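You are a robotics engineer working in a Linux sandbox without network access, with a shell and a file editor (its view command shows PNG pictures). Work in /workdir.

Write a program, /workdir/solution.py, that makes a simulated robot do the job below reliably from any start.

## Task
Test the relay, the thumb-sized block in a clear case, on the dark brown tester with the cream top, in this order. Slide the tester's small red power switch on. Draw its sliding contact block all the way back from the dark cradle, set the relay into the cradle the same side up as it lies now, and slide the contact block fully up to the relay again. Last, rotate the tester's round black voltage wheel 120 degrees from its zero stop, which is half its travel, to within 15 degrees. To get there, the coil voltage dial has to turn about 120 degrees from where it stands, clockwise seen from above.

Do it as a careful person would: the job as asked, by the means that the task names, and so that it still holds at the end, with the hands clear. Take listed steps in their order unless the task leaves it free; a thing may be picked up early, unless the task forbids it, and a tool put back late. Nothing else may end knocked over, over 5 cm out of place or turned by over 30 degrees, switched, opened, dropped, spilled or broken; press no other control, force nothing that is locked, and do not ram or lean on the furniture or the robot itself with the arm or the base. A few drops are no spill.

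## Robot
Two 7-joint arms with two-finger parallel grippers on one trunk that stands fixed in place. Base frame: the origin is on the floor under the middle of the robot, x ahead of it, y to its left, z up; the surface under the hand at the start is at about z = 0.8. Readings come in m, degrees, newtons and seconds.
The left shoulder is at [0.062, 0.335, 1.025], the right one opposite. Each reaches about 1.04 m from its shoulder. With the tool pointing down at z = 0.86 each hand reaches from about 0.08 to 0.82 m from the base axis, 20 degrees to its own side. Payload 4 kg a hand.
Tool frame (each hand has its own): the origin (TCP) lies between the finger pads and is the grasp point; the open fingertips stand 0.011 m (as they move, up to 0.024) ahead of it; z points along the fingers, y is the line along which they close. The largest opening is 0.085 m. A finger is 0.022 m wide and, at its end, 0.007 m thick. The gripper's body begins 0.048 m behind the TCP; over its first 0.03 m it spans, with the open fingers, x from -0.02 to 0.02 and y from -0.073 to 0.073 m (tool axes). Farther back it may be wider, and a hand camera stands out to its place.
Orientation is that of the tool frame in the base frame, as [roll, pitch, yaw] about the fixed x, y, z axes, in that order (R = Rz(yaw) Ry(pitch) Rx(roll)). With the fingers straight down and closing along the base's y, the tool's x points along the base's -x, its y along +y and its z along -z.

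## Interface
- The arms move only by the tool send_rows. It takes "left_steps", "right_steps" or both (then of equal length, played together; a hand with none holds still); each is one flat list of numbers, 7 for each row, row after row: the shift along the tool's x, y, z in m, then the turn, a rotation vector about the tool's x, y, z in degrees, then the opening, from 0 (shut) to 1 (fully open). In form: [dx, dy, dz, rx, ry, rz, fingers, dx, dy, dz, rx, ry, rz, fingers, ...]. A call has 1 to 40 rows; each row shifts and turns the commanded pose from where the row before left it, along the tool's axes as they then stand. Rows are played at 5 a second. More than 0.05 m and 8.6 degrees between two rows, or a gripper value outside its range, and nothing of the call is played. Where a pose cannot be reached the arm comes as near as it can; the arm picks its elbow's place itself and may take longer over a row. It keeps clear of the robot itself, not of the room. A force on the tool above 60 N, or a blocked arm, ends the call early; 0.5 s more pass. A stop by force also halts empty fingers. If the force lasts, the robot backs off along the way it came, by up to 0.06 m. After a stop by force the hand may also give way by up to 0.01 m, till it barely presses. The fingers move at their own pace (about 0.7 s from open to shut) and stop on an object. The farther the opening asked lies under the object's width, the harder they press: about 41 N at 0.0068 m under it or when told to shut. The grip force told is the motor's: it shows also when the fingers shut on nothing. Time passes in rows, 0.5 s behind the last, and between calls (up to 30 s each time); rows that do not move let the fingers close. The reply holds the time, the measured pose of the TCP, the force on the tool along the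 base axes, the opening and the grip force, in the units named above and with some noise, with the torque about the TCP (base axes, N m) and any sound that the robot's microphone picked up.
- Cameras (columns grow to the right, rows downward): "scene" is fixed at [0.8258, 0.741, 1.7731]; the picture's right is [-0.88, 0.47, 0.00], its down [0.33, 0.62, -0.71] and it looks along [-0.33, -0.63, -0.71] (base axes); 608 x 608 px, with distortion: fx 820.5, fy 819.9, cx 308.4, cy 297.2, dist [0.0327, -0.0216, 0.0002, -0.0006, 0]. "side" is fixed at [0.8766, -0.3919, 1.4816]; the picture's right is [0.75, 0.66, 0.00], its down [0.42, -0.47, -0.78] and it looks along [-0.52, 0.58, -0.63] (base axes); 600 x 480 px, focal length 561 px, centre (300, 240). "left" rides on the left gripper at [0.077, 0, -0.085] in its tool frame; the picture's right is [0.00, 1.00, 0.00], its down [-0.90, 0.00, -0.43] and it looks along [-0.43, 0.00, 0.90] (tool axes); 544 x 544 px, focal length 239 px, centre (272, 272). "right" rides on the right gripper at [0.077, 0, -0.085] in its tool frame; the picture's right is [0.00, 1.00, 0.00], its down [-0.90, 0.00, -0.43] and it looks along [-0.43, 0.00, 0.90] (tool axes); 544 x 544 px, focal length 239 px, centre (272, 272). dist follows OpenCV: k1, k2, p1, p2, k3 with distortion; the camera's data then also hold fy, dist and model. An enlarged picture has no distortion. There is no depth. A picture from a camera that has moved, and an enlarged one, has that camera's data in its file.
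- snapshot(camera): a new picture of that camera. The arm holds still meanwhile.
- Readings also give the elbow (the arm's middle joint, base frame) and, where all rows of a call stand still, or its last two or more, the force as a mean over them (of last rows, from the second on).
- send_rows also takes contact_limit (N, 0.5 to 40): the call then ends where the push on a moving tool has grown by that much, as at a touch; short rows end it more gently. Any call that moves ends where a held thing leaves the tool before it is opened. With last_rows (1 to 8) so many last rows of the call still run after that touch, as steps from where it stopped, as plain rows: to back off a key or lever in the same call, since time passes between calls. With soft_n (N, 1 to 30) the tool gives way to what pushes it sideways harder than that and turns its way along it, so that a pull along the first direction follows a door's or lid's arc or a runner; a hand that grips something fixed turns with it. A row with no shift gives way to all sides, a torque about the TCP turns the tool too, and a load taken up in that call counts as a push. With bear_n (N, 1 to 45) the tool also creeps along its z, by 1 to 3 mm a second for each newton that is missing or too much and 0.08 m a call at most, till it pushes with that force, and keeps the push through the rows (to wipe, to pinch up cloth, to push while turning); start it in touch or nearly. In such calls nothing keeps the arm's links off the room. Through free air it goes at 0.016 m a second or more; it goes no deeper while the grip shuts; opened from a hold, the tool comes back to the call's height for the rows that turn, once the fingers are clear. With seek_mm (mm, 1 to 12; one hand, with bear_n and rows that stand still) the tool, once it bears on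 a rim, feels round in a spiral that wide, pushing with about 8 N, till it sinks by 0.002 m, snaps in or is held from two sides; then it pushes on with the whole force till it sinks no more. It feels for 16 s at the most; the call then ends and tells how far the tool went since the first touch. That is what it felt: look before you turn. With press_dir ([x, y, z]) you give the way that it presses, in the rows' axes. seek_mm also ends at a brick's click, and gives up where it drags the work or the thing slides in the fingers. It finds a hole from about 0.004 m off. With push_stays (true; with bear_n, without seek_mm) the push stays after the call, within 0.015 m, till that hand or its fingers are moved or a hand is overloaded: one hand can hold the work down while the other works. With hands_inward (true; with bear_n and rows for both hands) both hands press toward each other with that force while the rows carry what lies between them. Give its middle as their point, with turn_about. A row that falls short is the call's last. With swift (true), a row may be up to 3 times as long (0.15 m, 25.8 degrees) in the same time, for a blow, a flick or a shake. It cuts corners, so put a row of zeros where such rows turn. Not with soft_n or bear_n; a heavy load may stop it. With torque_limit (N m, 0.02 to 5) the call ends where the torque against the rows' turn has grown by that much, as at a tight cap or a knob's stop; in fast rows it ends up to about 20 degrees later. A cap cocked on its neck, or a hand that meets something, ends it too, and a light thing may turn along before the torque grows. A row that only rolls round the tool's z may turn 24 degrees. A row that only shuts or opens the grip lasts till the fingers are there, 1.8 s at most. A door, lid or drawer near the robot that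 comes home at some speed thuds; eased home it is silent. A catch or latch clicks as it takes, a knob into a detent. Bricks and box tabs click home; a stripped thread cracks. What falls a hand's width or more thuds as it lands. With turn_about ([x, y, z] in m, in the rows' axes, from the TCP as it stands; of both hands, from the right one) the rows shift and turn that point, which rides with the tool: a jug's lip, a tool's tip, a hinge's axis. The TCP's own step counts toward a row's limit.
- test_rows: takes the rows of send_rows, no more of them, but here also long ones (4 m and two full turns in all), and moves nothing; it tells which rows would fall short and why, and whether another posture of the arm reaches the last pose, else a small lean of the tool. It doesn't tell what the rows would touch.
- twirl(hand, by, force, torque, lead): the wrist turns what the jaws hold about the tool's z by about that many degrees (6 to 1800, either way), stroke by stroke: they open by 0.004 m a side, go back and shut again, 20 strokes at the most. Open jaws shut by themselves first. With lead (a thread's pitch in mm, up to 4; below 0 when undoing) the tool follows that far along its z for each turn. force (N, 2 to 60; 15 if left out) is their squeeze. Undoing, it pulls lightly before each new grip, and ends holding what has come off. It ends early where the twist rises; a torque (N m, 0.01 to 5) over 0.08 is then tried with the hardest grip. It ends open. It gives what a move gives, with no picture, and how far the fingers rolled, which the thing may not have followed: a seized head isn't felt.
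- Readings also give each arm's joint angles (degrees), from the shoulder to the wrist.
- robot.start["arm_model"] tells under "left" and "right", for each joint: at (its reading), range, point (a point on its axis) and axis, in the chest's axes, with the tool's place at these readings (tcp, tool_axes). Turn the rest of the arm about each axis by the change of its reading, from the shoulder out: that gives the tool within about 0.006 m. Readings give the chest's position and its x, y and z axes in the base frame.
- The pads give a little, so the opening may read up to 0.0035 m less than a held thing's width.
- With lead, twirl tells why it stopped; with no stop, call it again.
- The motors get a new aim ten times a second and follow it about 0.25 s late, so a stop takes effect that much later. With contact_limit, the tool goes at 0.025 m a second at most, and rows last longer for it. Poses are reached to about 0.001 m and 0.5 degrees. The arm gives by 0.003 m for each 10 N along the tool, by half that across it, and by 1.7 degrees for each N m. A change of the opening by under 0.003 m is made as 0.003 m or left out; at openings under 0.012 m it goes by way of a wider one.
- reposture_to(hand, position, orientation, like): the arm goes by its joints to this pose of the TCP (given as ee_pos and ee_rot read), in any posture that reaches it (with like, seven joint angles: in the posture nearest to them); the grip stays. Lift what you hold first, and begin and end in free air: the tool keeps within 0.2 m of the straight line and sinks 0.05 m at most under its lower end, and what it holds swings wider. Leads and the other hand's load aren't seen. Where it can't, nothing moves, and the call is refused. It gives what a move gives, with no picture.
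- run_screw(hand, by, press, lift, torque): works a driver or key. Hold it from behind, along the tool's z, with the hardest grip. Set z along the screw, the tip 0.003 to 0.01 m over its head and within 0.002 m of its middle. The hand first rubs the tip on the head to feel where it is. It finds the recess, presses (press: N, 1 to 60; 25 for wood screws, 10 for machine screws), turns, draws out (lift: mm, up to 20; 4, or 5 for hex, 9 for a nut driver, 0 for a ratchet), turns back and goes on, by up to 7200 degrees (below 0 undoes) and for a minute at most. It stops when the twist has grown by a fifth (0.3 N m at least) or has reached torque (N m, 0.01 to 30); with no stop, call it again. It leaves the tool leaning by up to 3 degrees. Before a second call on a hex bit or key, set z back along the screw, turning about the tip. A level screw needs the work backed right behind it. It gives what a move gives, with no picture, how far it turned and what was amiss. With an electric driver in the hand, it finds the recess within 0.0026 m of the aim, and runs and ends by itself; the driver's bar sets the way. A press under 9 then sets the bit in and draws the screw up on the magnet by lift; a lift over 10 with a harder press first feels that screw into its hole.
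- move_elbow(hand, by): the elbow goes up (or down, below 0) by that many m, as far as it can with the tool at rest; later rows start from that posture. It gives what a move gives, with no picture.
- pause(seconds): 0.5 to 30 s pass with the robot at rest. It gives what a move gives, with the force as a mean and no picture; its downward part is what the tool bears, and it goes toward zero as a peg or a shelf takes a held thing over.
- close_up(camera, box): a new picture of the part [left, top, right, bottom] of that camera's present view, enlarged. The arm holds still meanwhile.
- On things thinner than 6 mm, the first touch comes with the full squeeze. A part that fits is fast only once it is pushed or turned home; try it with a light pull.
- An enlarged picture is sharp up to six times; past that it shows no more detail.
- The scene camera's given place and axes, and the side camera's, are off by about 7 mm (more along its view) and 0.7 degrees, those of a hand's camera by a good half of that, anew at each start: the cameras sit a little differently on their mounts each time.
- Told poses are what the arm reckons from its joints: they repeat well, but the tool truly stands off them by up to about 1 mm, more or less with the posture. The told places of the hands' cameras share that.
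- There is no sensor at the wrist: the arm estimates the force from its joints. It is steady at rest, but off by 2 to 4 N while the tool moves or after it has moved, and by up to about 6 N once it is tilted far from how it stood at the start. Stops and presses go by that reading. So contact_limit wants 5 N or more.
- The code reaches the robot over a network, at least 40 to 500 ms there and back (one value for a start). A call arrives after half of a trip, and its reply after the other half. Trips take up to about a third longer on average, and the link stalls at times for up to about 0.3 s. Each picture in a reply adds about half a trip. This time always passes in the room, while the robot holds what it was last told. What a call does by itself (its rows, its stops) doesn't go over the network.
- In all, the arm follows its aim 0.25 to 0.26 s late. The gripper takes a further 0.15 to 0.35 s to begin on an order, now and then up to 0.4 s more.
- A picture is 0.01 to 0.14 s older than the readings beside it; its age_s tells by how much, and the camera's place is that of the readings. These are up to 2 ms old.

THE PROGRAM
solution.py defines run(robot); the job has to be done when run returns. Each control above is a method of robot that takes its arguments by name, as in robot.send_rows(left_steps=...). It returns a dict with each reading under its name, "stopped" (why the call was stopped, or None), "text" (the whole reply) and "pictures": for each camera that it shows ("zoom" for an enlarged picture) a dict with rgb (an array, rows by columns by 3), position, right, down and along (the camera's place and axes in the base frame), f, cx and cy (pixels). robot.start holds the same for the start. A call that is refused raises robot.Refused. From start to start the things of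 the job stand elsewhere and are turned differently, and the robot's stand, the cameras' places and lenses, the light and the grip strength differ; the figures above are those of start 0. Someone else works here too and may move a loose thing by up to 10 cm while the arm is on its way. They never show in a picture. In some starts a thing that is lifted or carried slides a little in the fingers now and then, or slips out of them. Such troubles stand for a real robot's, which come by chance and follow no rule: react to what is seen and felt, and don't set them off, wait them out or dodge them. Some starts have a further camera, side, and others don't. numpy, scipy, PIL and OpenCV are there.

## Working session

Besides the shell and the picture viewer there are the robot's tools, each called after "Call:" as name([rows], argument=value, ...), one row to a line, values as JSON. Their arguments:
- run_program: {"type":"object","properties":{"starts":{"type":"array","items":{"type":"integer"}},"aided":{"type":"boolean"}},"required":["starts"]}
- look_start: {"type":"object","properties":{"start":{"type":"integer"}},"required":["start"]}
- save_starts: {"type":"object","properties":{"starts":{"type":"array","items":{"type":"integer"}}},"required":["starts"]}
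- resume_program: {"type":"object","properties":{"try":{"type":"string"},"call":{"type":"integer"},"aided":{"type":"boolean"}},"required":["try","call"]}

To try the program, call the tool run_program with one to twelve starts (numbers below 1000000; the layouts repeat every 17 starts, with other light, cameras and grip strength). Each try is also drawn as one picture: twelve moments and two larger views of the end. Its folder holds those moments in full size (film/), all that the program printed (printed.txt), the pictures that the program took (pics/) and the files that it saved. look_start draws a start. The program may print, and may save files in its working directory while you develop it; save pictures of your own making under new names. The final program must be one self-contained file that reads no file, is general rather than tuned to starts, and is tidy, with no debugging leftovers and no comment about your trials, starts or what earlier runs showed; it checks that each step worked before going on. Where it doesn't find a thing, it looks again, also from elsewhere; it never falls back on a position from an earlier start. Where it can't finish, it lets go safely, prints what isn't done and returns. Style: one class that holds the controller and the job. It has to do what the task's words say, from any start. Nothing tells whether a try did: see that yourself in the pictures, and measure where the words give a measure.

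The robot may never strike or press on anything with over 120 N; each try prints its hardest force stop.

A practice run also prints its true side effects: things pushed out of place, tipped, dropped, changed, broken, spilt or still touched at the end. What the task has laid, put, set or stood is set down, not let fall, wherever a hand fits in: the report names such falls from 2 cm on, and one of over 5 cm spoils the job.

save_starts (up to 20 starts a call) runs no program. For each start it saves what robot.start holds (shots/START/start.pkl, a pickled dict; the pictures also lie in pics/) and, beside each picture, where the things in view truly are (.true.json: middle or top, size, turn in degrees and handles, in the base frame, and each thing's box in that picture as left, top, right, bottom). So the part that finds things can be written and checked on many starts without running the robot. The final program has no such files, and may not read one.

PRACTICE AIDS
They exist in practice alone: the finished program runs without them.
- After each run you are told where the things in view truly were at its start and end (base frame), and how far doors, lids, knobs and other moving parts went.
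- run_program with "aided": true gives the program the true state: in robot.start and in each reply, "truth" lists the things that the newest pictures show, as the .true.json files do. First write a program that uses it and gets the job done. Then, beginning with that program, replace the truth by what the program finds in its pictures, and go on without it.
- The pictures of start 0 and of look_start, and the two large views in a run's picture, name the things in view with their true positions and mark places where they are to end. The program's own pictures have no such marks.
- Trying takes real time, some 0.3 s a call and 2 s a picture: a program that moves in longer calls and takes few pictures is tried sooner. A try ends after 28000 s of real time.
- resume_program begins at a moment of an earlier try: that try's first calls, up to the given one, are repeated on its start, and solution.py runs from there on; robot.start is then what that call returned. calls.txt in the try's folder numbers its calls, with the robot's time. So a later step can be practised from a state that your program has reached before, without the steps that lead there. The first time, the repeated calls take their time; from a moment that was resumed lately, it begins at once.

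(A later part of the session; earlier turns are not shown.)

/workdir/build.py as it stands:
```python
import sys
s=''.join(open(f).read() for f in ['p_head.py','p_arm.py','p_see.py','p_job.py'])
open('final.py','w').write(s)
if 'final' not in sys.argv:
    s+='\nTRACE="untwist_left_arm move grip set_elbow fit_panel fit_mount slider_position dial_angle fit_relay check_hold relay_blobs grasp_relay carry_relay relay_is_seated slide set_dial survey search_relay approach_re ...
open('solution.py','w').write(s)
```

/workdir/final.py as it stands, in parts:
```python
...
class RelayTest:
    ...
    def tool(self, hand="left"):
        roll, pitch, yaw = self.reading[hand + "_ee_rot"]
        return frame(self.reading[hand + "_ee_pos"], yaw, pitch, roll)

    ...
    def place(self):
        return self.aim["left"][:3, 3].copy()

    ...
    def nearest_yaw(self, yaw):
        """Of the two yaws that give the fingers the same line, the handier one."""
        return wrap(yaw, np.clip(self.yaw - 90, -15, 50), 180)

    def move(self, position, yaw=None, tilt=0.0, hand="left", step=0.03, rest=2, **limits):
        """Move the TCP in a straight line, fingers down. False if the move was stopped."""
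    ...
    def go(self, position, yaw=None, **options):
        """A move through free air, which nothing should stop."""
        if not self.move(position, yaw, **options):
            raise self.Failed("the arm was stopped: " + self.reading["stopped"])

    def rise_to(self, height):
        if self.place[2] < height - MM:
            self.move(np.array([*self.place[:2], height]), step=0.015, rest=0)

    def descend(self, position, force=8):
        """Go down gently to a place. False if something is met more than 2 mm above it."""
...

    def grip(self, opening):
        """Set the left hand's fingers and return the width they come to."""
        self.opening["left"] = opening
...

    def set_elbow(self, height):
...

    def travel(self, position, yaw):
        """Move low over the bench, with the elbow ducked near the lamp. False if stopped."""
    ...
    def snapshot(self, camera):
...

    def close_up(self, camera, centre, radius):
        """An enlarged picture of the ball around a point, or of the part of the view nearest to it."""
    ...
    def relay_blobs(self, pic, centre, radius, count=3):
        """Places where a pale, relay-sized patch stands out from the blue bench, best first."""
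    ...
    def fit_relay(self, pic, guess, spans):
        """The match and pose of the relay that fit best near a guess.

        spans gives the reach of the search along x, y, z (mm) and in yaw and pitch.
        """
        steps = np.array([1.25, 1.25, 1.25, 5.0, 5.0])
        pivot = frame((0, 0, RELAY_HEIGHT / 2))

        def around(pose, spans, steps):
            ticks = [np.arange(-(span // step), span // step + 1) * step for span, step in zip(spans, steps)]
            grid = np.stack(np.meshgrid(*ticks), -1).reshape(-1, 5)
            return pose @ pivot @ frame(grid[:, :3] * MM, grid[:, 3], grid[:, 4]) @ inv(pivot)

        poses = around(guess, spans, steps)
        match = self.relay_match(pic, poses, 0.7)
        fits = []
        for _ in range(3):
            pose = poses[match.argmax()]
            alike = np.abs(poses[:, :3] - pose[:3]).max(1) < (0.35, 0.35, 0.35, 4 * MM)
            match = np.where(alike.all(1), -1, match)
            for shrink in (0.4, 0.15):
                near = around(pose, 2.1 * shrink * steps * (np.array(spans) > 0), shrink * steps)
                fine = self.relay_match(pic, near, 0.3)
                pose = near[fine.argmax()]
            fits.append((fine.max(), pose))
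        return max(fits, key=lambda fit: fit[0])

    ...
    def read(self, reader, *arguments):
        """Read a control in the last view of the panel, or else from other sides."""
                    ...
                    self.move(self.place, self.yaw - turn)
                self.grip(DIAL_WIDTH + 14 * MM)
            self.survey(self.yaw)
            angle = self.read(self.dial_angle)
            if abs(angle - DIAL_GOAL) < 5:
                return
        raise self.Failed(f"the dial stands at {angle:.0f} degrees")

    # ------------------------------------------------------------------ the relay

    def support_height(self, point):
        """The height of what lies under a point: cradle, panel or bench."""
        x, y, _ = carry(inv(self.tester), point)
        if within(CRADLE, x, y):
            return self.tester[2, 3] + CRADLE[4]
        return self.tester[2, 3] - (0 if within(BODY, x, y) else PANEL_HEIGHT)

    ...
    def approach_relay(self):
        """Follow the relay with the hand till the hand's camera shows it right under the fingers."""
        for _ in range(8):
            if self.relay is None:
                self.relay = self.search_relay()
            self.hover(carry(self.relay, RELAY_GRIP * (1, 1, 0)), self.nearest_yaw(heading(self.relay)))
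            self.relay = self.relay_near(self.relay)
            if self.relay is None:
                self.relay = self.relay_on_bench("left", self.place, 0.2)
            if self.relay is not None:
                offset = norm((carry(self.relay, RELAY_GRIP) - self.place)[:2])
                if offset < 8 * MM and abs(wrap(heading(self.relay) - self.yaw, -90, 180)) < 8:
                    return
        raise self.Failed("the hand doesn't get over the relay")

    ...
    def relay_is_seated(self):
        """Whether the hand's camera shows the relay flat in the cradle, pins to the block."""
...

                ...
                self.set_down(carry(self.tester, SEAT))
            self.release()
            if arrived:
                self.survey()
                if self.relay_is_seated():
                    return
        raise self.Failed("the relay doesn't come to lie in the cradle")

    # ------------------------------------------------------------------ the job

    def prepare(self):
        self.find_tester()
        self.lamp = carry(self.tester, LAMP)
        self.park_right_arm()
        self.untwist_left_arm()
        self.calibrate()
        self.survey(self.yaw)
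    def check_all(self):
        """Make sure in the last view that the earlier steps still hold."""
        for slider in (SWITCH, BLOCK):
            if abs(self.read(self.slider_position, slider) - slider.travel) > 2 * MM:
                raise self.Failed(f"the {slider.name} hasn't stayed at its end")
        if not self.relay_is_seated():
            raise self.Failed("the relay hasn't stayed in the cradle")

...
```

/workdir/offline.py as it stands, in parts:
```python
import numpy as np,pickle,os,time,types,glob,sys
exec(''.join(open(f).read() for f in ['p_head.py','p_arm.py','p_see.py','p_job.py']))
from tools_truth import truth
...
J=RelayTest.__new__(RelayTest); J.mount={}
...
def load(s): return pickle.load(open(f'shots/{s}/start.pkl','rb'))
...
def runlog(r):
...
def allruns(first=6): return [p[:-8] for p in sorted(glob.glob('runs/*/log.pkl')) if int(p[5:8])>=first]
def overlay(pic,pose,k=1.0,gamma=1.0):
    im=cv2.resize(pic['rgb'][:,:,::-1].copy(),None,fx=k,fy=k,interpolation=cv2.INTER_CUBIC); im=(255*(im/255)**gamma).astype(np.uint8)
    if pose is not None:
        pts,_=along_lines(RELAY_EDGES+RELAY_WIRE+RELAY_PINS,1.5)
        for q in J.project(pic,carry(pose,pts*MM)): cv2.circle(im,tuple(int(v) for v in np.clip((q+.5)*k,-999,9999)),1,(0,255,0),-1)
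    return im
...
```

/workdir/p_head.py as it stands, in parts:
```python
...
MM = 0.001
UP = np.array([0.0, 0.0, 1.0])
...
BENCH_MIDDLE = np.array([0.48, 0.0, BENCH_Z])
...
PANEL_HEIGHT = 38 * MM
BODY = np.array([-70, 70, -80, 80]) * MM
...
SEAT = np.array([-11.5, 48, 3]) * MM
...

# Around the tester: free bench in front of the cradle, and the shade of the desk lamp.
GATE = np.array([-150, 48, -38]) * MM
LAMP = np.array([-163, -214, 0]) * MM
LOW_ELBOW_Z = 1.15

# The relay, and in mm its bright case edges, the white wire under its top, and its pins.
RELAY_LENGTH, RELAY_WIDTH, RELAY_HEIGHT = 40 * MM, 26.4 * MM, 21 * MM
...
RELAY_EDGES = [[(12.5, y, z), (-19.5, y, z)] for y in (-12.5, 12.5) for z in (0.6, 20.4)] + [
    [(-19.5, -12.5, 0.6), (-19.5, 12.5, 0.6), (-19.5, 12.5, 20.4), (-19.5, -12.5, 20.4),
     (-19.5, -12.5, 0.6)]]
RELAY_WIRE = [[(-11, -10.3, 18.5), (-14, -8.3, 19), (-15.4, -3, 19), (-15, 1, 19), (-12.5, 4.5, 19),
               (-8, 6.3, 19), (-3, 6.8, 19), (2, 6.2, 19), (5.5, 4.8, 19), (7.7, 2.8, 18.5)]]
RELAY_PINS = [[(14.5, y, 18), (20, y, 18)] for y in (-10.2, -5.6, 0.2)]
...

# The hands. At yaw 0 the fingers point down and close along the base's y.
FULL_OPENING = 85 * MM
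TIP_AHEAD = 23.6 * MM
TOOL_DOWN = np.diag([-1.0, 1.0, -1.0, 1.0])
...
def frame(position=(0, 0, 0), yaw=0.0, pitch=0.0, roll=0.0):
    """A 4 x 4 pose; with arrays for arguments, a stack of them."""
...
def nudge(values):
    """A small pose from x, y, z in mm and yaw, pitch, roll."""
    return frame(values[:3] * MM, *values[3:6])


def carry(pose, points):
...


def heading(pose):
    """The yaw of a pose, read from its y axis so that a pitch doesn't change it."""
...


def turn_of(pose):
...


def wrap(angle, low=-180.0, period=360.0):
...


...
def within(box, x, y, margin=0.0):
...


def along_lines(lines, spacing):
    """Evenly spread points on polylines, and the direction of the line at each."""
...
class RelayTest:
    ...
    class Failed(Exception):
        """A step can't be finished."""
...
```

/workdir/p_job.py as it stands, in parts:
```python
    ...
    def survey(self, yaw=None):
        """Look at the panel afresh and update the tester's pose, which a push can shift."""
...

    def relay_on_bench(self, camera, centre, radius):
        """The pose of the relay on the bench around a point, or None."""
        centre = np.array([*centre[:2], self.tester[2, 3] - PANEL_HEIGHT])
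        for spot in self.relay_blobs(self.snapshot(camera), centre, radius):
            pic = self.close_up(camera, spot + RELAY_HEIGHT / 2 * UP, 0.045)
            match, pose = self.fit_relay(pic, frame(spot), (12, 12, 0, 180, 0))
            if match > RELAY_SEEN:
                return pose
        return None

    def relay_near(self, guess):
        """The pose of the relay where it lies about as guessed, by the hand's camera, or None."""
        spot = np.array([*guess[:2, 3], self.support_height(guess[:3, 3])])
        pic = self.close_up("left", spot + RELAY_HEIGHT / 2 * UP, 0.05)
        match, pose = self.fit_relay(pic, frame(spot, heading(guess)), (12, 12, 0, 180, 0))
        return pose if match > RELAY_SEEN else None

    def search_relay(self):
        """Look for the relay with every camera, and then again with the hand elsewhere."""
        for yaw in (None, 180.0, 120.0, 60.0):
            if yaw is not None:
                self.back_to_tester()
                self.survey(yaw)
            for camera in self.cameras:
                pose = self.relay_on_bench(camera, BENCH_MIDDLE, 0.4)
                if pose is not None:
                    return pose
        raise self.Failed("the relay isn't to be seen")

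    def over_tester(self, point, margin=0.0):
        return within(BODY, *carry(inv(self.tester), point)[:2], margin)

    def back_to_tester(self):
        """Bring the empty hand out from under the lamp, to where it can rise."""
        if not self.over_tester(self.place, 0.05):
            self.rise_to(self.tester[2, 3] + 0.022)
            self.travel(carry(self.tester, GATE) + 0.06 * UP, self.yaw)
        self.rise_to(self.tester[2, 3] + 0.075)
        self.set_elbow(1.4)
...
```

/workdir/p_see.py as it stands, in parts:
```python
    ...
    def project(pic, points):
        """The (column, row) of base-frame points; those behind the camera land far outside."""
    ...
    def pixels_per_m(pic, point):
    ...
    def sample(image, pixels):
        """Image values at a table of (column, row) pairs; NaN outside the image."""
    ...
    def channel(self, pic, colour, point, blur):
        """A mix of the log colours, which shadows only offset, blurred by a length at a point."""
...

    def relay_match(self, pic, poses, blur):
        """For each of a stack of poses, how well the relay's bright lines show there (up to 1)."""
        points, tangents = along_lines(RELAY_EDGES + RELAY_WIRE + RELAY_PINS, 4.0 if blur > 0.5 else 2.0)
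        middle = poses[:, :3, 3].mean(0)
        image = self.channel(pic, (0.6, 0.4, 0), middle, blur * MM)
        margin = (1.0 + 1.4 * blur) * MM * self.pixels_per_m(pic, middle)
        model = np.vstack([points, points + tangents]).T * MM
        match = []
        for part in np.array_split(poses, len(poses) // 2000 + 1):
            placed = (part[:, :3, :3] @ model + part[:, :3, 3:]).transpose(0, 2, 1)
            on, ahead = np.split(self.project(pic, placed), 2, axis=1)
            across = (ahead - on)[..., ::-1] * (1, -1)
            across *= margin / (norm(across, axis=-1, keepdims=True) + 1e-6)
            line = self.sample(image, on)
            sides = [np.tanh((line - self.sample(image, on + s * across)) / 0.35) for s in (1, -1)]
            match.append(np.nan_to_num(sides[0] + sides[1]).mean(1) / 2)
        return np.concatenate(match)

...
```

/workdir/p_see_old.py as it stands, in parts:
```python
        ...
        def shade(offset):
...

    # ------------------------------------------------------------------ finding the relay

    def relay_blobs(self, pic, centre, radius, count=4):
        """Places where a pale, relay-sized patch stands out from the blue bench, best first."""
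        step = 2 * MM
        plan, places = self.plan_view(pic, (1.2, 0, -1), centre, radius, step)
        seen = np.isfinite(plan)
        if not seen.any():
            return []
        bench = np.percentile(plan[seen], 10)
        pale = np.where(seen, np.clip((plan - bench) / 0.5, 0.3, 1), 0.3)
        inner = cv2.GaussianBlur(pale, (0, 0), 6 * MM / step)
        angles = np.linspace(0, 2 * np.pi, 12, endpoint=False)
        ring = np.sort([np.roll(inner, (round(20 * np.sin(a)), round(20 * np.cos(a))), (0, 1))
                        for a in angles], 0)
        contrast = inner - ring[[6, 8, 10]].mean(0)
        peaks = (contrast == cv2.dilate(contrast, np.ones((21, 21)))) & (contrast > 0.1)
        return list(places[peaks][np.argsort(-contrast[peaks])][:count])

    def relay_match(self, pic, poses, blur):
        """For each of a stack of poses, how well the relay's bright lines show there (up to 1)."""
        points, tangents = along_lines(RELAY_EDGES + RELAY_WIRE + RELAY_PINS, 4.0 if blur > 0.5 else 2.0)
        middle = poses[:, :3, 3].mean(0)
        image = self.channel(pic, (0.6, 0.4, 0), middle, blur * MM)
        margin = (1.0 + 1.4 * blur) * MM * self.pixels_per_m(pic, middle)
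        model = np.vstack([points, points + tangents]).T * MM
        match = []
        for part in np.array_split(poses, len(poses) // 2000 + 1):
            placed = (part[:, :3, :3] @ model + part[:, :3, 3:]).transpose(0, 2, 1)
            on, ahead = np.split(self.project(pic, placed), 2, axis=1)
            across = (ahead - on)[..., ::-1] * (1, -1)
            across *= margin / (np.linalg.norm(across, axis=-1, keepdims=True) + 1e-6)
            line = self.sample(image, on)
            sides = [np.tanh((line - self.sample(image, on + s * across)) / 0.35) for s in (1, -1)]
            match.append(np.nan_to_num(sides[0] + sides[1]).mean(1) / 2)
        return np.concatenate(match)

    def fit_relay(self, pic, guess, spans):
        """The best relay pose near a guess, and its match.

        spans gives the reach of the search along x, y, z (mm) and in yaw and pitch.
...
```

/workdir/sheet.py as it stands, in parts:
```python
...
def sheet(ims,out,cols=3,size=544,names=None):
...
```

```bash
cd /workdir && mkdir -p old && cp p_*.py old/ && python3 - <<'E'
import re
s=open('p_head.py').read()
a=s.index("# The relay, and in mm"); b=s.index("# The hands.")
s=s[:a]+'''# The relay, and in mm the bright lines of its upper side: rim, wire, yoke, contacts and pins.
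RELAY_LENGTH, RELAY_WIDTH, RELAY_HEIGHT = 40 * MM, 26.4 * MM, 21 * MM
RELAY_GRIP = np.array([-3.5, 0, 6]) * MM
RELAY_LINES = [
    [(12.5, -12.5, 20.4), (-19.5, -12.5, 20.4), (-19.5, 12.5, 20.4), (12.5, 12.5, 20.4)],
    [(8, 2.8, 19), (5, 5.2, 19), (0, 6.7, 19), (-4, 6.9, 19), (-9, 6.2, 19), (-13, 4.3, 19),
     (-15.3, 1, 19), (-15.8, -3, 19), (-14.8, -7.5, 19), (-12, -10.3, 19)],
    [(6, 11, 17.5), (-12.7, 11, 17.5), (-12.7, -5.3, 17.5), (3, -5.3, 17.5)],
    *[[(3, y, 19), (8.5, y, 19)] for y in (-10, -7.4, -4.7)],
    *[[(14.5, y, 18), (20, y, 18)] for y in (-10.2, -5.6, 0.2)]]
RELAY_SEEN = 0.55

'''+s[b:]
open('p_head.py','w').write(s)
s=open('p_see.py').read()
s=s.replace("along_lines(RELAY_EDGES + RELAY_WIRE + RELAY_PINS,","along_lines(RELAY_LINES,")
a=s.index("    def relay_match(")
s=s[:a]+'''    def relay_matcher(self, pic, point, blur):
        """A function that tells for a stack of poses how well the relay's lines show there (up to 1)."""
        points, tangents = along_lines(RELAY_LINES, 6 * blur)
        model = np.vstack([points, points + tangents]).T * MM
        image = self.channel(pic, (0.6, 0.4, 0), point, blur * MM)
        margin = (1.0 + 1.4 * blur) * MM * self.pixels_per_m(pic, point)

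        def match(poses):
            placed = (poses[:, :3, :3] @ model + poses[:, :3, 3:]).transpose(0, 2, 1)
            on, ahead = np.split(self.project(pic, placed), 2, axis=1)
            across = (ahead - on)[..., ::-1] * (1, -1)
            across *= margin / (norm(across, axis=-1, keepdims=True) + 1e-6)
            line = self.sample(image, on)
            sides = [np.tanh((line - self.sample(image, on + s * across)) / 0.35) for s in (1, -1)]
            return np.nan_to_num(sides[0] + sides[1]).mean(1) / 2

        return match

    def fit_relay(self, pic, guess, spans):
        """The match and pose of the relay that fit best near a guess.

        spans gives the reach of the coarse search along x, y, z (mm) and in yaw, pitch and roll.
        The fine search then goes along every axis whose span isn't zero.
        """
        steps = np.array([1.25, 1.25, 1.25, 5.0, 5.0, 5.0])
        coarse, fine = (self.relay_matcher(pic, guess[:3, 3], blur) for blur in (0.7, 0.3))
        pivot = frame((0, 0, 0.9 * RELAY_HEIGHT))

        def grid(counts):
            ticks = [np.arange(-count, count + 1) for count in counts]
            return np.stack(np.meshgrid(*ticks), -1).reshape(-1, 6) * steps

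        def moved(pose, by):
            return pose @ pivot @ nudge(by) @ inv(pivot)

        trials, neighbours = grid(spans // steps), grid(np.sign(spans))
        match = np.concatenate([coarse(moved(guess, part))
                                for part in np.array_split(trials, len(trials) // 2000 + 1)])
        fits = []
        for _ in range(6):
            best = trials[match.argmax()]
            match[(np.abs(trials - best) < 2.5 * steps).all(1)] = -1
            pose = moved(guess, best)
            for shrink in (0.8, 0.8, 0.5, 0.5, 0.5, 0.25, 0.25, 0.25, 0.12, 0.12):
                poses = moved(pose, shrink * neighbours)
                scores = fine(poses)
                pose = poses[scores.argmax()]
            fits.append((scores.max(), pose))
        return max(fits, key=lambda fit: fit[0])

'''
open('p_see.py','w').write(s)
s=open('p_head.py').read()
s=s.replace('''    """A small pose from x, y, z in mm and yaw, pitch, roll."""
    return frame(values[:3] * MM, *values[3:6])''','''    """A small pose from x, y, z in mm and yaw, pitch, roll; with a table, a stack of them."""
    return frame(values[..., :3] * MM, *values.T[3:6])''')
open('p_head.py','w').write(s)
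s=open('offline.py').read().replace("RELAY_EDGES+RELAY_WIRE+RELAY_PINS","RELAY_LINES"); open('offline.py','w').write(s)
E
cat > t13.py <<'E'
from offline import *
from multiprocessing import Pool
cv2.setNumThreads(1)
D=pickle.load(open('ds.pkl','rb'))
def job(i):
    d=D[i]; rs=np.random.RandomState(i); pic=d['pic']; c=d['e']['truth']['clear relay']
    p=frame(np.array(c['centre'])-(0,0,.0105),c['yaw']+90); t=time.process_time()
    if d['kind']=='hand':
        g=p@frame(rs.uniform(-1,1,3)*(.006,0,.006),0,rs.uniform(-10,10)); m,q=J.fit_relay(pic,g,(14,1,14,0,30,0))
    else:
        g=d['pose']@frame(rs.uniform(-1,1,3)*(.009,.009,0),rs.uniform(0,360)); m,q=J.fit_relay(pic,g,(12,12,FREE,180,FREE,FREE) if d['kind']!='bench' else (12,12,0,180,0,0))
    e=inv(p)@q
    return (m,*(carry(e,(0,0,.0105))*1000-(0,0,10.5)),*turn_of(e),time.process_time()-t)
for FREE in (0,1):
  with Pool(2) as P:
    R=np.array(P.map(job,range(len(D))))
    for kind in('bench','hand','cradle','far'):
        r=R[[d['kind']==kind for d in D]]
        print(FREE,kind,'m',np.percentile(r[:,0],[0,50]),'mean',r[:,1:].mean(0).round(1),'max',np.abs(r[:,1:]).max(0).round(1))
L=runlog('runs/009_start15')
for i in (12,13):
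    e=L[i]; g=e['tool']@L[12]['held']; m,q=J.fit_relay(e['pic'],g@frame((0,0,-.008)),(14,1,14,0,30,0)); print(m,carry(q,(0,0,.0105)),turn_of(q),e['truth']['clear relay'])
E
OMP_NUM_THREADS=1 OPENBLAS_NUM_THREADS=1 python3 t13.py
```

```text
0 bench m [0.689 0.782] mean [-0.2 -0.1  0.5  0.   0.   0.1  0.3] max [1.6 1.4 1.8 0.  0.  1.3 0.3]
0 hand m [0.401 0.716] mean [-0.7 -0.1 -0.4 -0.   0.6 -0.   0.1] max [ 7.6  1.1 10.4  0.   9.9  0.   0.2]
0 cradle m [0.643 0.691] mean [-0.4  0.1  0.5  0.   0.   0.2  0.3] max [1.5 1.4 1.8 0.  0.  1.1 0.3]
0 far m [0.496 0.628] mean [-0.4  0.1  0.5  0.   0.   0.2  0.3] max [1.6 1.4 1.8 0.  0.  1.  0.3]
1 bench m [0.689 0.782] mean [-0.2 -0.1  0.5  0.   0.   0.1  0.3] max [1.6 1.4 1.8 0.  0.  1.3 0.3]
1 hand m [0.401 0.716] mean [-0.7 -0.1 -0.4 -0.   0.6 -0.   0.1] max [ 7.6  1.1 10.4  0.   9.9  0.   0.2]
1 cradle m [0.668 0.712] mean [-0.3  0.4  0.8  1.8 -0.2  0.2  1.2] max [1.6 2.3 3.3 4.6 5.3 1.8 1.3]
1 far m [0.522 0.657] mean [-0.5  0.5  0.7  2.1  0.1  0.3  1.2] max [2.  2.1 3.3 5.2 4.  2.1 1.3]
0.7007492 [0.462 0.129 0.815] [-0.217 13.45   0.126] {'name': 'clear relay', 'centre': [0.462, 0.129, 0.814], 'size': [0.026, 0.04, 0.021], 'yaw': -90.0, 'tilt': 15, 'foot_top_z': [0.798, 0.829]}
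0.39759526 [0.572 0.13  0.86 ] [-0.293 32.099  0.286] {'name': 'clear relay', 'centre': [0.558, 0.13, 0.858], 'size': [0.026, 0.04, 0.021], 'yaw': -90.0, 'tilt': 131, 'foot_top_z': [0.836, 0.881]}
```

```bash
cd /workdir && cat > t14.py <<'E'
from offline import *
from multiprocessing import Pool
cv2.setNumThreads(1)
D=[d for d in pickle.load(open('ds.pkl','rb')) if d['kind']=='hand']
def job(a):
    i,k=a
    d=D[i]; rs=np.random.RandomState(i*10+k); pic=d['pic']; c=d['e']['truth']['clear relay']
    p=frame(np.array(c['centre'])-(0,0,.0105),c['yaw']+90); t=time.process_time()
    g=p@frame(rs.uniform(-1,1,3)*(.006,0.001,.006),0,rs.uniform(-10,10)); m,q=J.fit_relay(pic,g,(14,YS,14,0,30,0))
    e=inv(p)@q
    return (m,*(carry(e,(0,0,.0105))*1000-(0,0,10.5)),*turn_of(e),time.process_time()-t,i,*(inv(p)@d['pose'])[:3,3]*1000,(inv(p)@g)[1,3]*1000)
for YS in (1,1.3):
  with Pool(2) as P:
    R=np.array(P.map(job,[(i,k) for i in range(len(D)) for k in range(4)]))
    bad=(np.abs(R[:,1:4]).max(1)>3)|(R[:,0]<.55); print(YS,bad.sum(),R[:,7].max());print(R[bad].round(2))
    print(R[~bad,0].min(),np.abs(R[~bad,1:7]).max(0),R[~bad,1:7].std(0))
E
OMP_NUM_THREADS=1 OPENBLAS_NUM_THREADS=1 python3 t14.py
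```

```text
1 28 0.149325306
[[  0.36  11.46   0.8  -14.79   0.    -4.08   0.     0.14   2.     0.06  -0.75   0.13   0.8 ]
 [  0.35   8.07   0.37 -10.99   0.    -1.45   0.     0.13   2.     0.06  -0.75   0.13   0.89]
 [  0.34   9.87   0.6    9.84   0.    24.74   0.     0.14   3.     0.56  -0.19   0.13   0.92]
 [  0.43  -9.62  -0.73  11.57   0.     6.75  -0.     0.15   4.     0.56   0.75  -0.38  -0.89]
 [  0.43  -9.77  -0.75  11.72   0.     6.87  -0.     0.14   4.     0.56   0.75  -0.38  -0.91]
 [  0.44   3.2   -0.38 -11.54   0.    10.08   0.     0.13   5.    -0.19   0.56  -0.31  -0.54]
 [  0.44   2.81  -0.29 -11.26   0.    10.63   0.     0.13   5.    -0.19   0.56  -0.31  -0.91]
 [  0.44   3.11  -0.26 -11.29   0.     9.87   0.     0.14   5.    -0.19   0.56  -0.31  -0.95]
 [  0.31   8.75   0.58  10.34  -0.    25.18   0.     0.14   9.     0.56  -0.19   0.13   0.58]
 [  0.4  -10.02  -1.05  10.95   0.     6.34   0.     0.14  13.    -0.69   0.94   0.13  -0.74]
 [  0.36   1.97  -0.25 -14.73   0.   -15.97   0.     0.14  14.    -0.44   0.12  -0.06  -0.78]
 [  0.39  -1.24   0.17 -17.67   0.    33.26   0.     0.13  15.     0.87  -1.06   0.87   0.49]
 [  0.42  -4.63   0.06   7.01   0.     3.36   0.     0.13  15.     0.87  -1.06   0.87   0.06]
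 [  0.42  -4.88   0.2    7.99   0.     1.76   0.     0.13  16.     0.56  -1.06   1.     0.51]
 [  0.43  -4.51  -0.05   6.41   0.     3.35   0.     0.14  16.     0.56  -1.06   1.    -0.05]
 [  0.54   0.22  -0.51   1.95   0.     0.02   0.     0.14  18.    -1.87  -0.75  -0.06   0.79]
 [  0.47  -7.6    0.07   7.71  -0.     5.     0.     0.14  21.    -0.69  -0.94  -0.06   0.39]
 [  0.38   7.38   0.29 -12.11   0.     0.2    0.     0.14  21.    -0.69  -0.94  -0.06   0.82]
 [  0.37   8.19   0.3  -12.87  -0.    -0.83   0.     0.14  21.    -0.69  -0.94  -0.06   0.84]
 [  0.66  -3.91  -0.76  -3.11   0.    -4.37   0.     0.14  23.    -1.25  -0.75  -1.06   0.76]
 [  0.39  -9.58  -0.45  10.17   0.     6.12   0.     0.14  25.    -0.69   1.25   0.19  -0.45]
 [  0.39 -10.03  -0.48  10.62   0.     6.59   0.     0.14  25.    -0.69   1.25   0.19  -0.79]
 [  0.4    2.38   0.33 -10.4    0.    10.48   0.     0.14  25.    -0.69   1.25   0.19  -0.13]
 [  0.4    2.34   0.37 -10.27   0.    10.41   0.     0.13  25.    -0.69   1.25   0.19   0.37]
 [  0.33   2.27   0.29 -17.99   0.    -8.25   0.     0.13  26.     0.06   0.5   -0.25  -0.56]
 [  0.36   1.84  -0.5  -12.96  -0.   -17.5    0.     0.14  27.    -0.62  -0.06  -0.06  -0.87]
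 [  0.42  10.42  -0.04 -10.17   0.   -10.57   0.     0.14  28.     0.19   0.31  -0.19  -0.51]
 [  0.39  10.77   0.01 -11.45  -0.    -8.77   0.     0.14  28.     0.19   0.31  -0.19  -0.82]]
0.5930002927780151 [2.808 1.191 2.167 0.    2.316 0.   ] [1.14  0.481 0.669 0.    0.687 0.   ]
1.3 1 0.275732534
[[  0.33   3.78   0.99 -17.34   0.   -15.41   0.     0.25  25.    -0.69   1.25   0.19  -0.79]]
0.5930002927780151 [2.728 1.266 2.192 0.    2.667 0.   ] [1.164 0.585 0.573 0.    0.696 0.   ]
```

```bash
cd /workdir && python3 - <<'E'
s=open('p_job.py').read()
a=s.index("    def relay_on_bench("); b=s.index("    def over_tester(")
s=s[:a]+'''    def relay_on_bench(self, camera, centre, radius):
        """The pose of the relay on the bench around a point, or None."""
        centre = np.array([*centre[:2], self.tester[2, 3] - PANEL_HEIGHT])
        for spot in self.relay_blobs(self.snapshot(camera), centre, radius):
            pic = self.close_up(camera, spot + RELAY_HEIGHT / 2 * UP, 0.045)
            match, pose = self.fit_relay(pic, frame(spot), (14, 14, 0, 180, 0, 0))
            if match > RELAY_SEEN:
                return pose
        return None

    def relay_on_tester(self):
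        """The pose of the relay in or around the cradle, where it may lie aslant, or None."""
        guess = self.tester @ frame(SEAT - (20 * MM, 0, 0))
        pic = self.close_up("left", guess[:3, 3] + RELAY_HEIGHT / 2 * UP, 0.07)
        match, pose = self.fit_relay(pic, guess, (45, 30, 1, 180, 1, 1))
        return pose if match > RELAY_SEEN else None

    def relay_near(self, guess, aslant):
        """The pose of the relay where it lies about as guessed, by the hand's camera, or None."""
        pic = self.close_up("left", carry(guess, RELAY_HEIGHT / 2 * UP), 0.05)
        match, pose = self.fit_relay(pic, guess, (14, 14, aslant, 180, aslant, aslant))
        return pose if match > RELAY_SEEN else None

    def search_relay(self):
        """Look for the relay with every camera, and then again with the hand elsewhere."""
        for yaw in (None, 180.0, 120.0, 60.0, 0.0):
            if yaw is not None:
                self.back_to_tester()
                self.survey(yaw)
            for camera in self.cameras:
                pose = self.relay_on_bench(camera, BENCH_MIDDLE, 0.4)
                if pose is None and camera == "left" and self.over_tester(self.place):
                    pose = self.relay_on_tester()
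                if pose is not None:
                    return pose
        raise self.Failed("the relay isn't to be seen")

'''+s[b:]
open('p_job.py','w').write(s)
E
cat > t15.py <<'E'
from offline import *
from multiprocessing import Pool
cv2.setNumThreads(1)
P=[];N=[]
for r in allruns():
    for i,e in enumerate(runlog(r)):
        w=e['where'][-1] if e['where'] else ''; pic=e['pic']
        if w not in('search_relay','approach_relay','relay_is_seated'): continue
        ax=pic['pose'][:3,2]; o=pic['pose'][:3,3]
        d=inv(np.array([[pic['f'],0,pic['cx']],[0,pic['f'],pic['cy']],[0,0,1]]))@np.array([*np.array(pic['rgb'].shape[1::-1])/2,1]); d=pic['pose'][:3,:3]@d
        hit=o+d*(.8105-o[2])/d[2]
        k=J.pixels_per_m(pic,hit)
        if k<3000: continue
        c=e['truth'].get('clear relay')
        if c and c['tilt']<2 and c['centre'][2]<.82 and norm((hit-c['centre'])[:2])<.035: P.append((r,i,e['cam'],pic,hit-(0,0,.0105),c))
        elif not(c and norm((hit-c['centre'])[:2])<.07): N.append((r,i,e['cam'],pic,hit-(0,0,.0105),None))
def job(a):
    (r,i,cam,pic,hit,c),k=a; rs=np.random.RandomState(i*10+k)
    m,q=J.fit_relay(pic,frame(hit+rs.uniform(-1,1,3)*(.002,.002,0),rs.uniform(0,360)),(14,14,0,180,0,0))
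    return (m,norm((q[:3,3]-c['centre'])[:2])*1000,wrap(heading(q)-c['yaw']-90),norm((q[:3,3]-hit)[:2])*1000) if c else (m,0,0,0)
with Pool(2) as p:
    for cam in('scene','side','left','right'):
        X=[(x,k) for x in P if x[2]==cam for k in range(4)]
        if X:
            R=np.array(p.map(job,X)); print(cam,'pos',len(R),'m',np.percentile(R[:,0],[0,5,50]),'err',np.abs(R[R[:,0]>.55]).max(0))
            for x,r in zip(X,R):
                if r[0]<.55: print('  ',x[0][:2],r)
        X=[(x,0) for x in N if x[2]==cam]
        if X: R=np.array(p.map(job,X)); print(cam,'neg',len(R),np.percentile(R[:,0],[50,95,100]))
E
OMP_NUM_THREADS=1 OPENBLAS_NUM_THREADS=1 python3 t15.py
```

```text
scene pos 56 m [0.426 0.427 0.807] err [ 0.881 22.185  1.613 13.062]
   ('runs/009_start5', 14) [ 0.426 17.852  0.363  5.777]
   ('runs/009_start5', 14) [ 0.426 17.86   0.299  5.839]
   ('runs/009_start5', 14) [ 0.427 17.842 -0.06   5.742]
   ('runs/009_start5', 14) [ 0.427 17.887 -0.032  5.787]
scene neg 36 [0.158 0.271 0.305]
side pos 16 m [0.44  0.44  0.663] err [ 0.851 16.352  0.901 16.419]
   ('runs/007_start13', 14) [   0.464   13.822 -179.96    13.321]
   ('runs/009_start11', 14) [ 0.441  5.139 -0.087  5.144]
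   ('runs/009_start11', 14) [0.44  5.281 0.449 5.237]
   ('runs/009_start11', 14) [0.441 5.179 0.29  5.213]
   ('runs/009_start11', 14) [ 0.44   5.201 -0.132  5.243]
side neg 24 [0.115 0.154 0.192]
left pos 132 m [0.173 0.349 0.778] err [ 0.88   1.72   1.363 17.478]
   ('runs/007_start13', 15) [ 0.349  3.976  0.128 15.281]
   ('runs/007_start13', 15) [ 0.348  4.029  0.113 15.262]
   ('runs/007_start13', 15) [ 0.349  4.108  0.384 15.179]
   ('runs/007_start13', 15) [ 0.348  4.096  0.305 15.246]
   ('runs/007_start2', 11) [   0.268   11.902 -178.148   19.449]
   ('runs/007_start2', 11) [  0.221   8.458 179.084  15.079]
   ('runs/007_start2', 11) [ 0.274  9.122 -1.156 20.336]
   ('runs/007_start2', 11) [ 0.173 25.828  1.738  9.932]
   ('runs/007_start3', 11) [ 0.478  3.527 -0.316 11.169]
   ('runs/009_start5', 15) [ 0.385  3.711  1.278 14.243]
   ('runs/009_start5', 15) [ 0.327  8.598  1.713 10.865]
left neg 27 [0.133 0.272 0.298]
right neg 24 [0.086 0.131 0.273]
```

```bash
cd /workdir && cat > t16.py <<'E'
from offline import *
ims=[];l=[]
for r,i in (('runs/009_start5',14),('runs/007_start13',14),('runs/009_start11',14)):
    e=runlog(r)[i]; ims.append(e['pic']['rgb'][:,:,::-1].copy()); l.append(r+' '+e['cam'])
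sheet(ims,'v/s.png',3,450,l)
E
python3 t16.py
```

```text
(no output)
```

View /workdir/v/s.png

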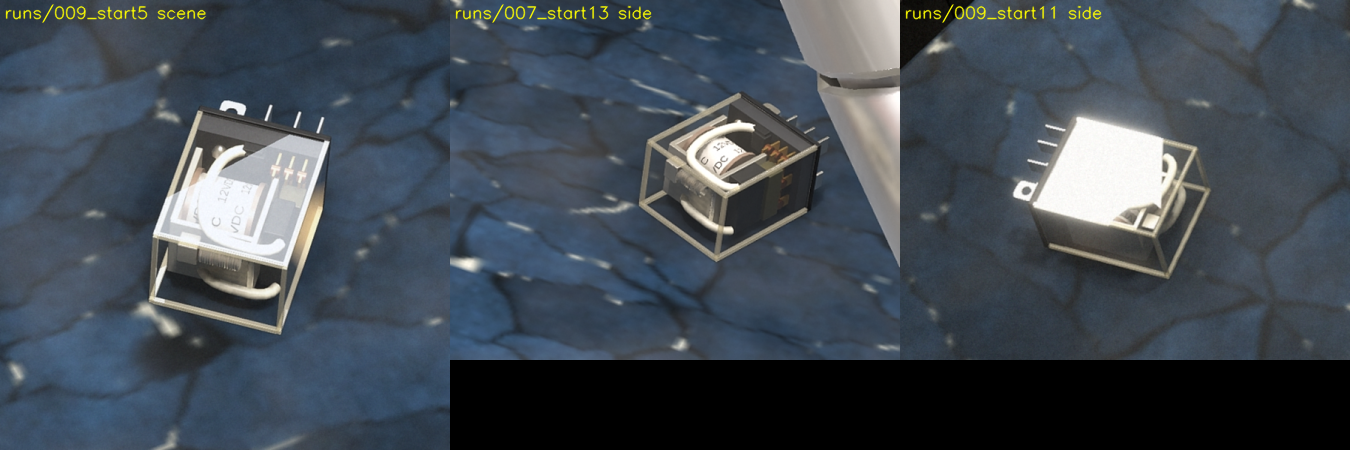

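```bash
cd /workdir && python3 - <<'E'
s=open('p_head.py').read()
s=s.replace("RELAY_SEEN = 0.55\n","\n# How well those lines must match: for a likely relay, under glare too, and for a sure one.\nLIKELY, SURE = 0.38, 0.55\n")
s=s.replace('''# Around the tester: free bench in front of the cradle, and the shade of the desk lamp.
GATE = np.array([-150, 48, -38]) * MM
''','''# Around the tester: free bench in front of the cradle, far and near, and the desk lamp's shade.
GATE, BRINK = np.array([[-150, 48, -38], [-110, 48, -38]]) * MM
''')
s=s.replace("RELAY_GRIP = np.array([-3.5, 0, 6]) * MM\n","RELAY_GRIP = np.array([-3.5, 0, 6]) * MM\n")
open('p_head.py','w').write(s)
s=open('p_see.py').read()
s=s.replace("and in yaw, pitch and roll.\n","and in yaw and pitch.\n").replace("[1.25, 1.25, 1.25, 5.0, 5.0, 5.0]","[1.25, 1.25, 1.25, 5.0, 5.0]").replace(".reshape(-1, 6) * steps",".reshape(-1, 5) * steps")
open('p_see.py','w').write(s)
s=open('p_job.py').read()
a=s.index("    # ------------------------------------------------------------------ the relay"); b=s.index("    # ------------------------------------------------------------------ the job")
s=s[:a]+'''    # ------------------------------------------------------------------ finding the relay

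    def over_tester(self, point, margin=0.0):
        return within(BODY, *carry(inv(self.tester), point)[:2], margin)

    def ground(self, point):
        """The place under a point where a relay would rest: at the cradle's height or on the bench."""
        return np.array([*point[:2], self.tester[2, 3] + (SEAT[2] if self.over_tester(point) else -PANEL_HEIGHT)])

    def look_for_relay(self, camera, guess, spans):
        """The match and pose of the relay in a close picture of where it is guessed to be."""
        pic = self.close_up(camera, carry(guess, RELAY_HEIGHT / 2 * UP), (30 + spans[0]) * MM)
        return self.fit_relay(pic, guess, spans)

    def relay_near(self, guess):
        """The pose of the relay where it lies about as guessed, by the hand's camera, or None."""
        match, pose = self.look_for_relay("left", frame(self.ground(guess[:3, 3])), (22, 22, 0, 180, 0))
        return pose if match > LIKELY else None

    def relay_on_tester(self):
        """The pose of the relay in or around the cradle, where it may lie aslant, or None."""
        match, pose = self.look_for_relay("left", self.tester @ frame(SEAT - (20 * MM, 0, 0)), (45, 30, 1, 180, 1))
        return pose if match > SURE else None

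    def relay_on_bench(self, cameras, centre, radius):
        """The pose of the relay on the bench around a point, or None."""
        centre = np.array([*centre[:2], self.tester[2, 3] - PANEL_HEIGHT])
        best, found = LIKELY, None
        for camera in cameras:
            for spot in self.relay_blobs(self.snapshot(camera), centre, radius):
                match, pose = self.look_for_relay(camera, frame(spot), (18, 18, 0, 180, 0))
                if match > SURE:
                    return pose
                if match > best:
                    best, found = match, pose
        return found

    def search_relay(self):
        """Look for the relay on the tester and all over the bench, with the hand in several places."""
        for yaw in (self.yaw, 180.0, 120.0, 60.0, 0.0):
            self.back_to_tester()
            self.survey(yaw)
            pose = self.relay_on_tester()
            if pose is None:
                pose = self.relay_on_bench(self.cameras, BENCH_MIDDLE, 0.4)
            if pose is not None:
                return pose
        raise self.Failed("the relay isn't to be seen")

    def back_to_tester(self):
        """Bring the empty hand out from under the lamp, to where it can rise."""
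        if not self.over_tester(self.place, 0.05):
            self.rise_to(self.tester[2, 3] + 0.022)
            self.travel(carry(self.tester, GATE) + 0.06 * UP, self.yaw)
        self.rise_to(self.tester[2, 3] + 0.075)
        self.set_elbow(1.4)

    def hover(self, position, yaw):
        """Bring the open hand over a place on the bench or the tester."""
        self.opening["left"] = FULL_OPENING
        if self.over_tester(position, 0.05):
            self.back_to_tester()
            self.go(np.array([*position[:2], self.tester[2, 3] + 0.075]), yaw)
            return
        if self.over_tester(self.place, 0.05):
            gate = carry(self.tester, GATE)
            self.rise_to(self.tester[2, 3] + 0.075)
            self.go(np.array([*gate[:2], self.place[2]]), yaw, rest=0)
            self.go(gate + 0.06 * UP, rest=0)
        above = self.ground(position) + 0.06 * UP
        self.rise_to(above[2])
        if not self.travel(above, yaw):
            raise self.Failed("the arm met something on its way to the relay")

    def approach_relay(self):
        """Follow the relay with the hand till the hand's camera shows it right under the fingers."""
        for _ in range(8):
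            if self.relay is None:
                self.relay = self.search_relay()
            self.hover(carry(self.relay, RELAY_GRIP), self.nearest_yaw(heading(self.relay)))
            self.relay = self.relay_near(self.relay)
            if self.relay is None and not self.over_tester(self.place):
                self.relay = self.relay_on_bench(["left"], self.place, 0.2)
            if self.relay is not None:
                offset = norm((carry(self.relay, RELAY_GRIP) - self.place)[:2])
                if offset < 8 * MM and abs(wrap(heading(self.relay) - self.yaw, -90, 180)) < 8:
                    return
        raise self.Failed("the hand doesn't get over the relay")

    # ------------------------------------------------------------------ moving the relay

    def holding(self):
        return abs(self.reading["left_width"] - RELAY_WIDTH + MM) < 3 * MM

    def note_hold(self, relay):
        """Keep the relay's pose in the hand, given that the fingers centre and square it."""
        held = inv(self.tool() @ TOOL_DOWN) @ relay
        yaw, pitch = 180 * round(heading(held) / 180), -np.degrees(np.arcsin(held[2, 0]))
        self.held = TOOL_DOWN @ frame(held[:3, 3] * (1, 0, 1), yaw, pitch)

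    def grasp_relay(self):
        """Take the relay by the sides of its case. False if the fingers don't get it."""
        goal = carry(self.relay, RELAY_GRIP) + TIP_AHEAD * UP
        self.opening["left"] = RELAY_WIDTH + 18 * MM
        self.go(goal + 24 * MM * UP, self.yaw + wrap(heading(self.relay) - self.yaw, -90, 180), rest=4)
        if not self.descend(goal):
            return False
        self.grip(RELAY_WIDTH - 8 * MM)
        self.note_hold(self.relay)
        return self.holding()

    def check_hold(self):
        """Measure how the relay sits in the fingers now. False if it is gone or has slid far."""
        if not self.holding():
            return False
        guess = frame(-7 * MM * UP) @ self.tool() @ self.held
        match, pose = self.look_for_relay("left", guess, (16, 2.5, 14, 0, 30))
        if match < LIKELY:
            return False
        self.note_hold(pose)
        x, _, z = carry(inv(self.held), TIP_AHEAD * UP) - RELAY_GRIP
        return abs(x) < 9 * MM and z < 8 * MM and abs(pose[2, 0]) < np.sin(np.radians(20))

    def tool_for(self, spot, yaw):
        """The place of the TCP that, at a yaw, has the held relay's lowest edge level with a spot."""
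        relay = frame(yaw=yaw) @ TOOL_DOWN @ self.held
        return spot - relay[:3, 3] + abs(relay[2, 0]) * RELAY_LENGTH / 2 * UP

    def carry_relay(self):
        """Carry the relay low to just over the cradle, pins to the block, or as far as it holds."""
        yaw = wrap(self.yaw + heading(self.tester) - heading(self.tool() @ self.held), -20)
        if not self.over_tester(self.place):
            lifted = carry(inv(self.tester), (self.tool() @ self.held)[:3, 3]) + 20 * MM * UP
            for spot in (lifted, np.minimum(lifted, (GATE[0], np.inf, np.inf)), GATE + 20 * MM * UP):
                if not self.travel(self.tool_for(carry(self.tester, spot), self.yaw), self.yaw):
                    return
            self.set_elbow(1.4)
            brink = self.tool_for(carry(self.tester, BRINK + 20 * MM * UP), yaw)
            if not (self.holding() and self.move(brink, yaw) and self.check_hold()):
                return
        over = carry(self.tester, SEAT + 7 * MM * UP)
        self.rise_to(self.tool_for(over, yaw)[2])
        for _ in range(2):
            if not (self.check_hold() and self.move(self.tool_for(over, yaw), yaw, rest=3)):
                return

    def release(self):
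        """Open the fingers; if they hold the relay, lower it first till it touches."""
        if self.held is not None:
            if self.holding():
                spot = self.ground((self.tool() @ self.held)[:3, 3]) - 5 * MM * UP
                self.move(self.tool_for(spot, self.yaw), step=1.5 * MM, contact_limit=6)
            self.relay, self.held = self.tool() @ self.held, None
        self.grip(max(self.opening["left"], RELAY_WIDTH + 10 * MM))

    def in_cradle(self, relay):
        """Whether a pose of the relay is inside the cradle's walls, pins to the block."""
        x, y, _ = carry(inv(self.tester), relay[:3, 3]) - SEAT
        turn = wrap(heading(relay) - heading(self.tester))
        return -4.5 * MM < x < 8 * MM and abs(y) < 3 * MM and abs(turn) < 8

    def seat_relay(self):
        """Take the relay from wherever it lies to the cradle, till a picture shows it there."""
        for _ in range(9):
            self.approach_relay()
            if self.over_tester(self.place):
                self.survey(self.yaw)
                if self.in_cradle(self.relay):
                    return
            if self.grasp_relay():
                self.carry_relay()
            self.release()
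        raise self.Failed("the relay doesn't come to lie in the cradle")

'''+s[b:]
s=s.replace('''        if not self.relay_is_seated():
''','''        relay = self.relay_near(self.relay)
        if relay is None or not self.in_cradle(relay):
''')
open('p_job.py','w').write(s)
s=open('build.py').read().replace("relay_is_seated","in_cradle"); open('build.py','w').write(s)
E
python3 build.py && python3 -m pyflakes final.py 2>/dev/null; cat > t17.py <<'E'
from offline import *
from multiprocessing import Pool
cv2.setNumThreads(1)
X=[]
for r in allruns():
    for i,e in enumerate(runlog(r)):
        w=e['where'][-1] if e['where'] else ''; c=e['truth'].get('clear relay')
        if w=='survey' and i%3==0: X.append((r,i,e['pic'],e['tester'],c))
def job(a):
    r,i,pic,T,c=a; t=time.process_time()
    m,q=J.fit_relay(pic,T@frame(SEAT-(.02,0,0)),(45,30,1,180,1))
    on=bool(c) and c['centre'][2]>.84
    return m,on,(norm((q[:3,3]-c['centre'])[:2])*1000 if on else 0),c['tilt'] if on else 0,time.process_time()-t
with Pool(2) as p: R=np.array(p.map(job,X))
print(np.sort(R[R[:,1]==0,0])); print(R[R[:,1]==1].round(2).T)
E
OMP_NUM_THREADS=1 OPENBLAS_NUM_THREADS=1 python3 t17.py
```

```text
[0.222 0.224 0.232 0.258 0.258 0.26  0.262 0.265 0.268 0.271 0.274 0.275 0.276 0.278 0.281 0.283 0.29  0.3  ]
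[[  0.67   0.62   0.59   0.65   0.82   0.82   0.55   0.53   0.63   0.61   0.45   0.62   0.65   0.54   0.62   0.68   0.61   0.64   0.65   0.73]
 [  1.     1.     1.     1.     1.     1.     1.     1.     1.     1.     1.     1.     1.     1.     1.     1.     1.     1.     1.     1.  ]
 [  2.14   1.72   0.26   0.52   0.59   0.45   1.48   0.8    0.81   1.82   2.45   0.71   0.27   1.68   0.66   0.28   1.26   0.2    0.59   1.39]
 [  0.     0.     0.     0.     0.     0.     0.     0.     0.     0.   161.     0.     0.     0.     0.     0.     0.     0.     0.     0.  ]
 [  2.03   2.     2.06   2.01   2.     2.     1.96   2.     2.     1.97   2.02   1.92   1.97   1.93   1.88   1.88   2.01   2.     1.9    1.96]]
```

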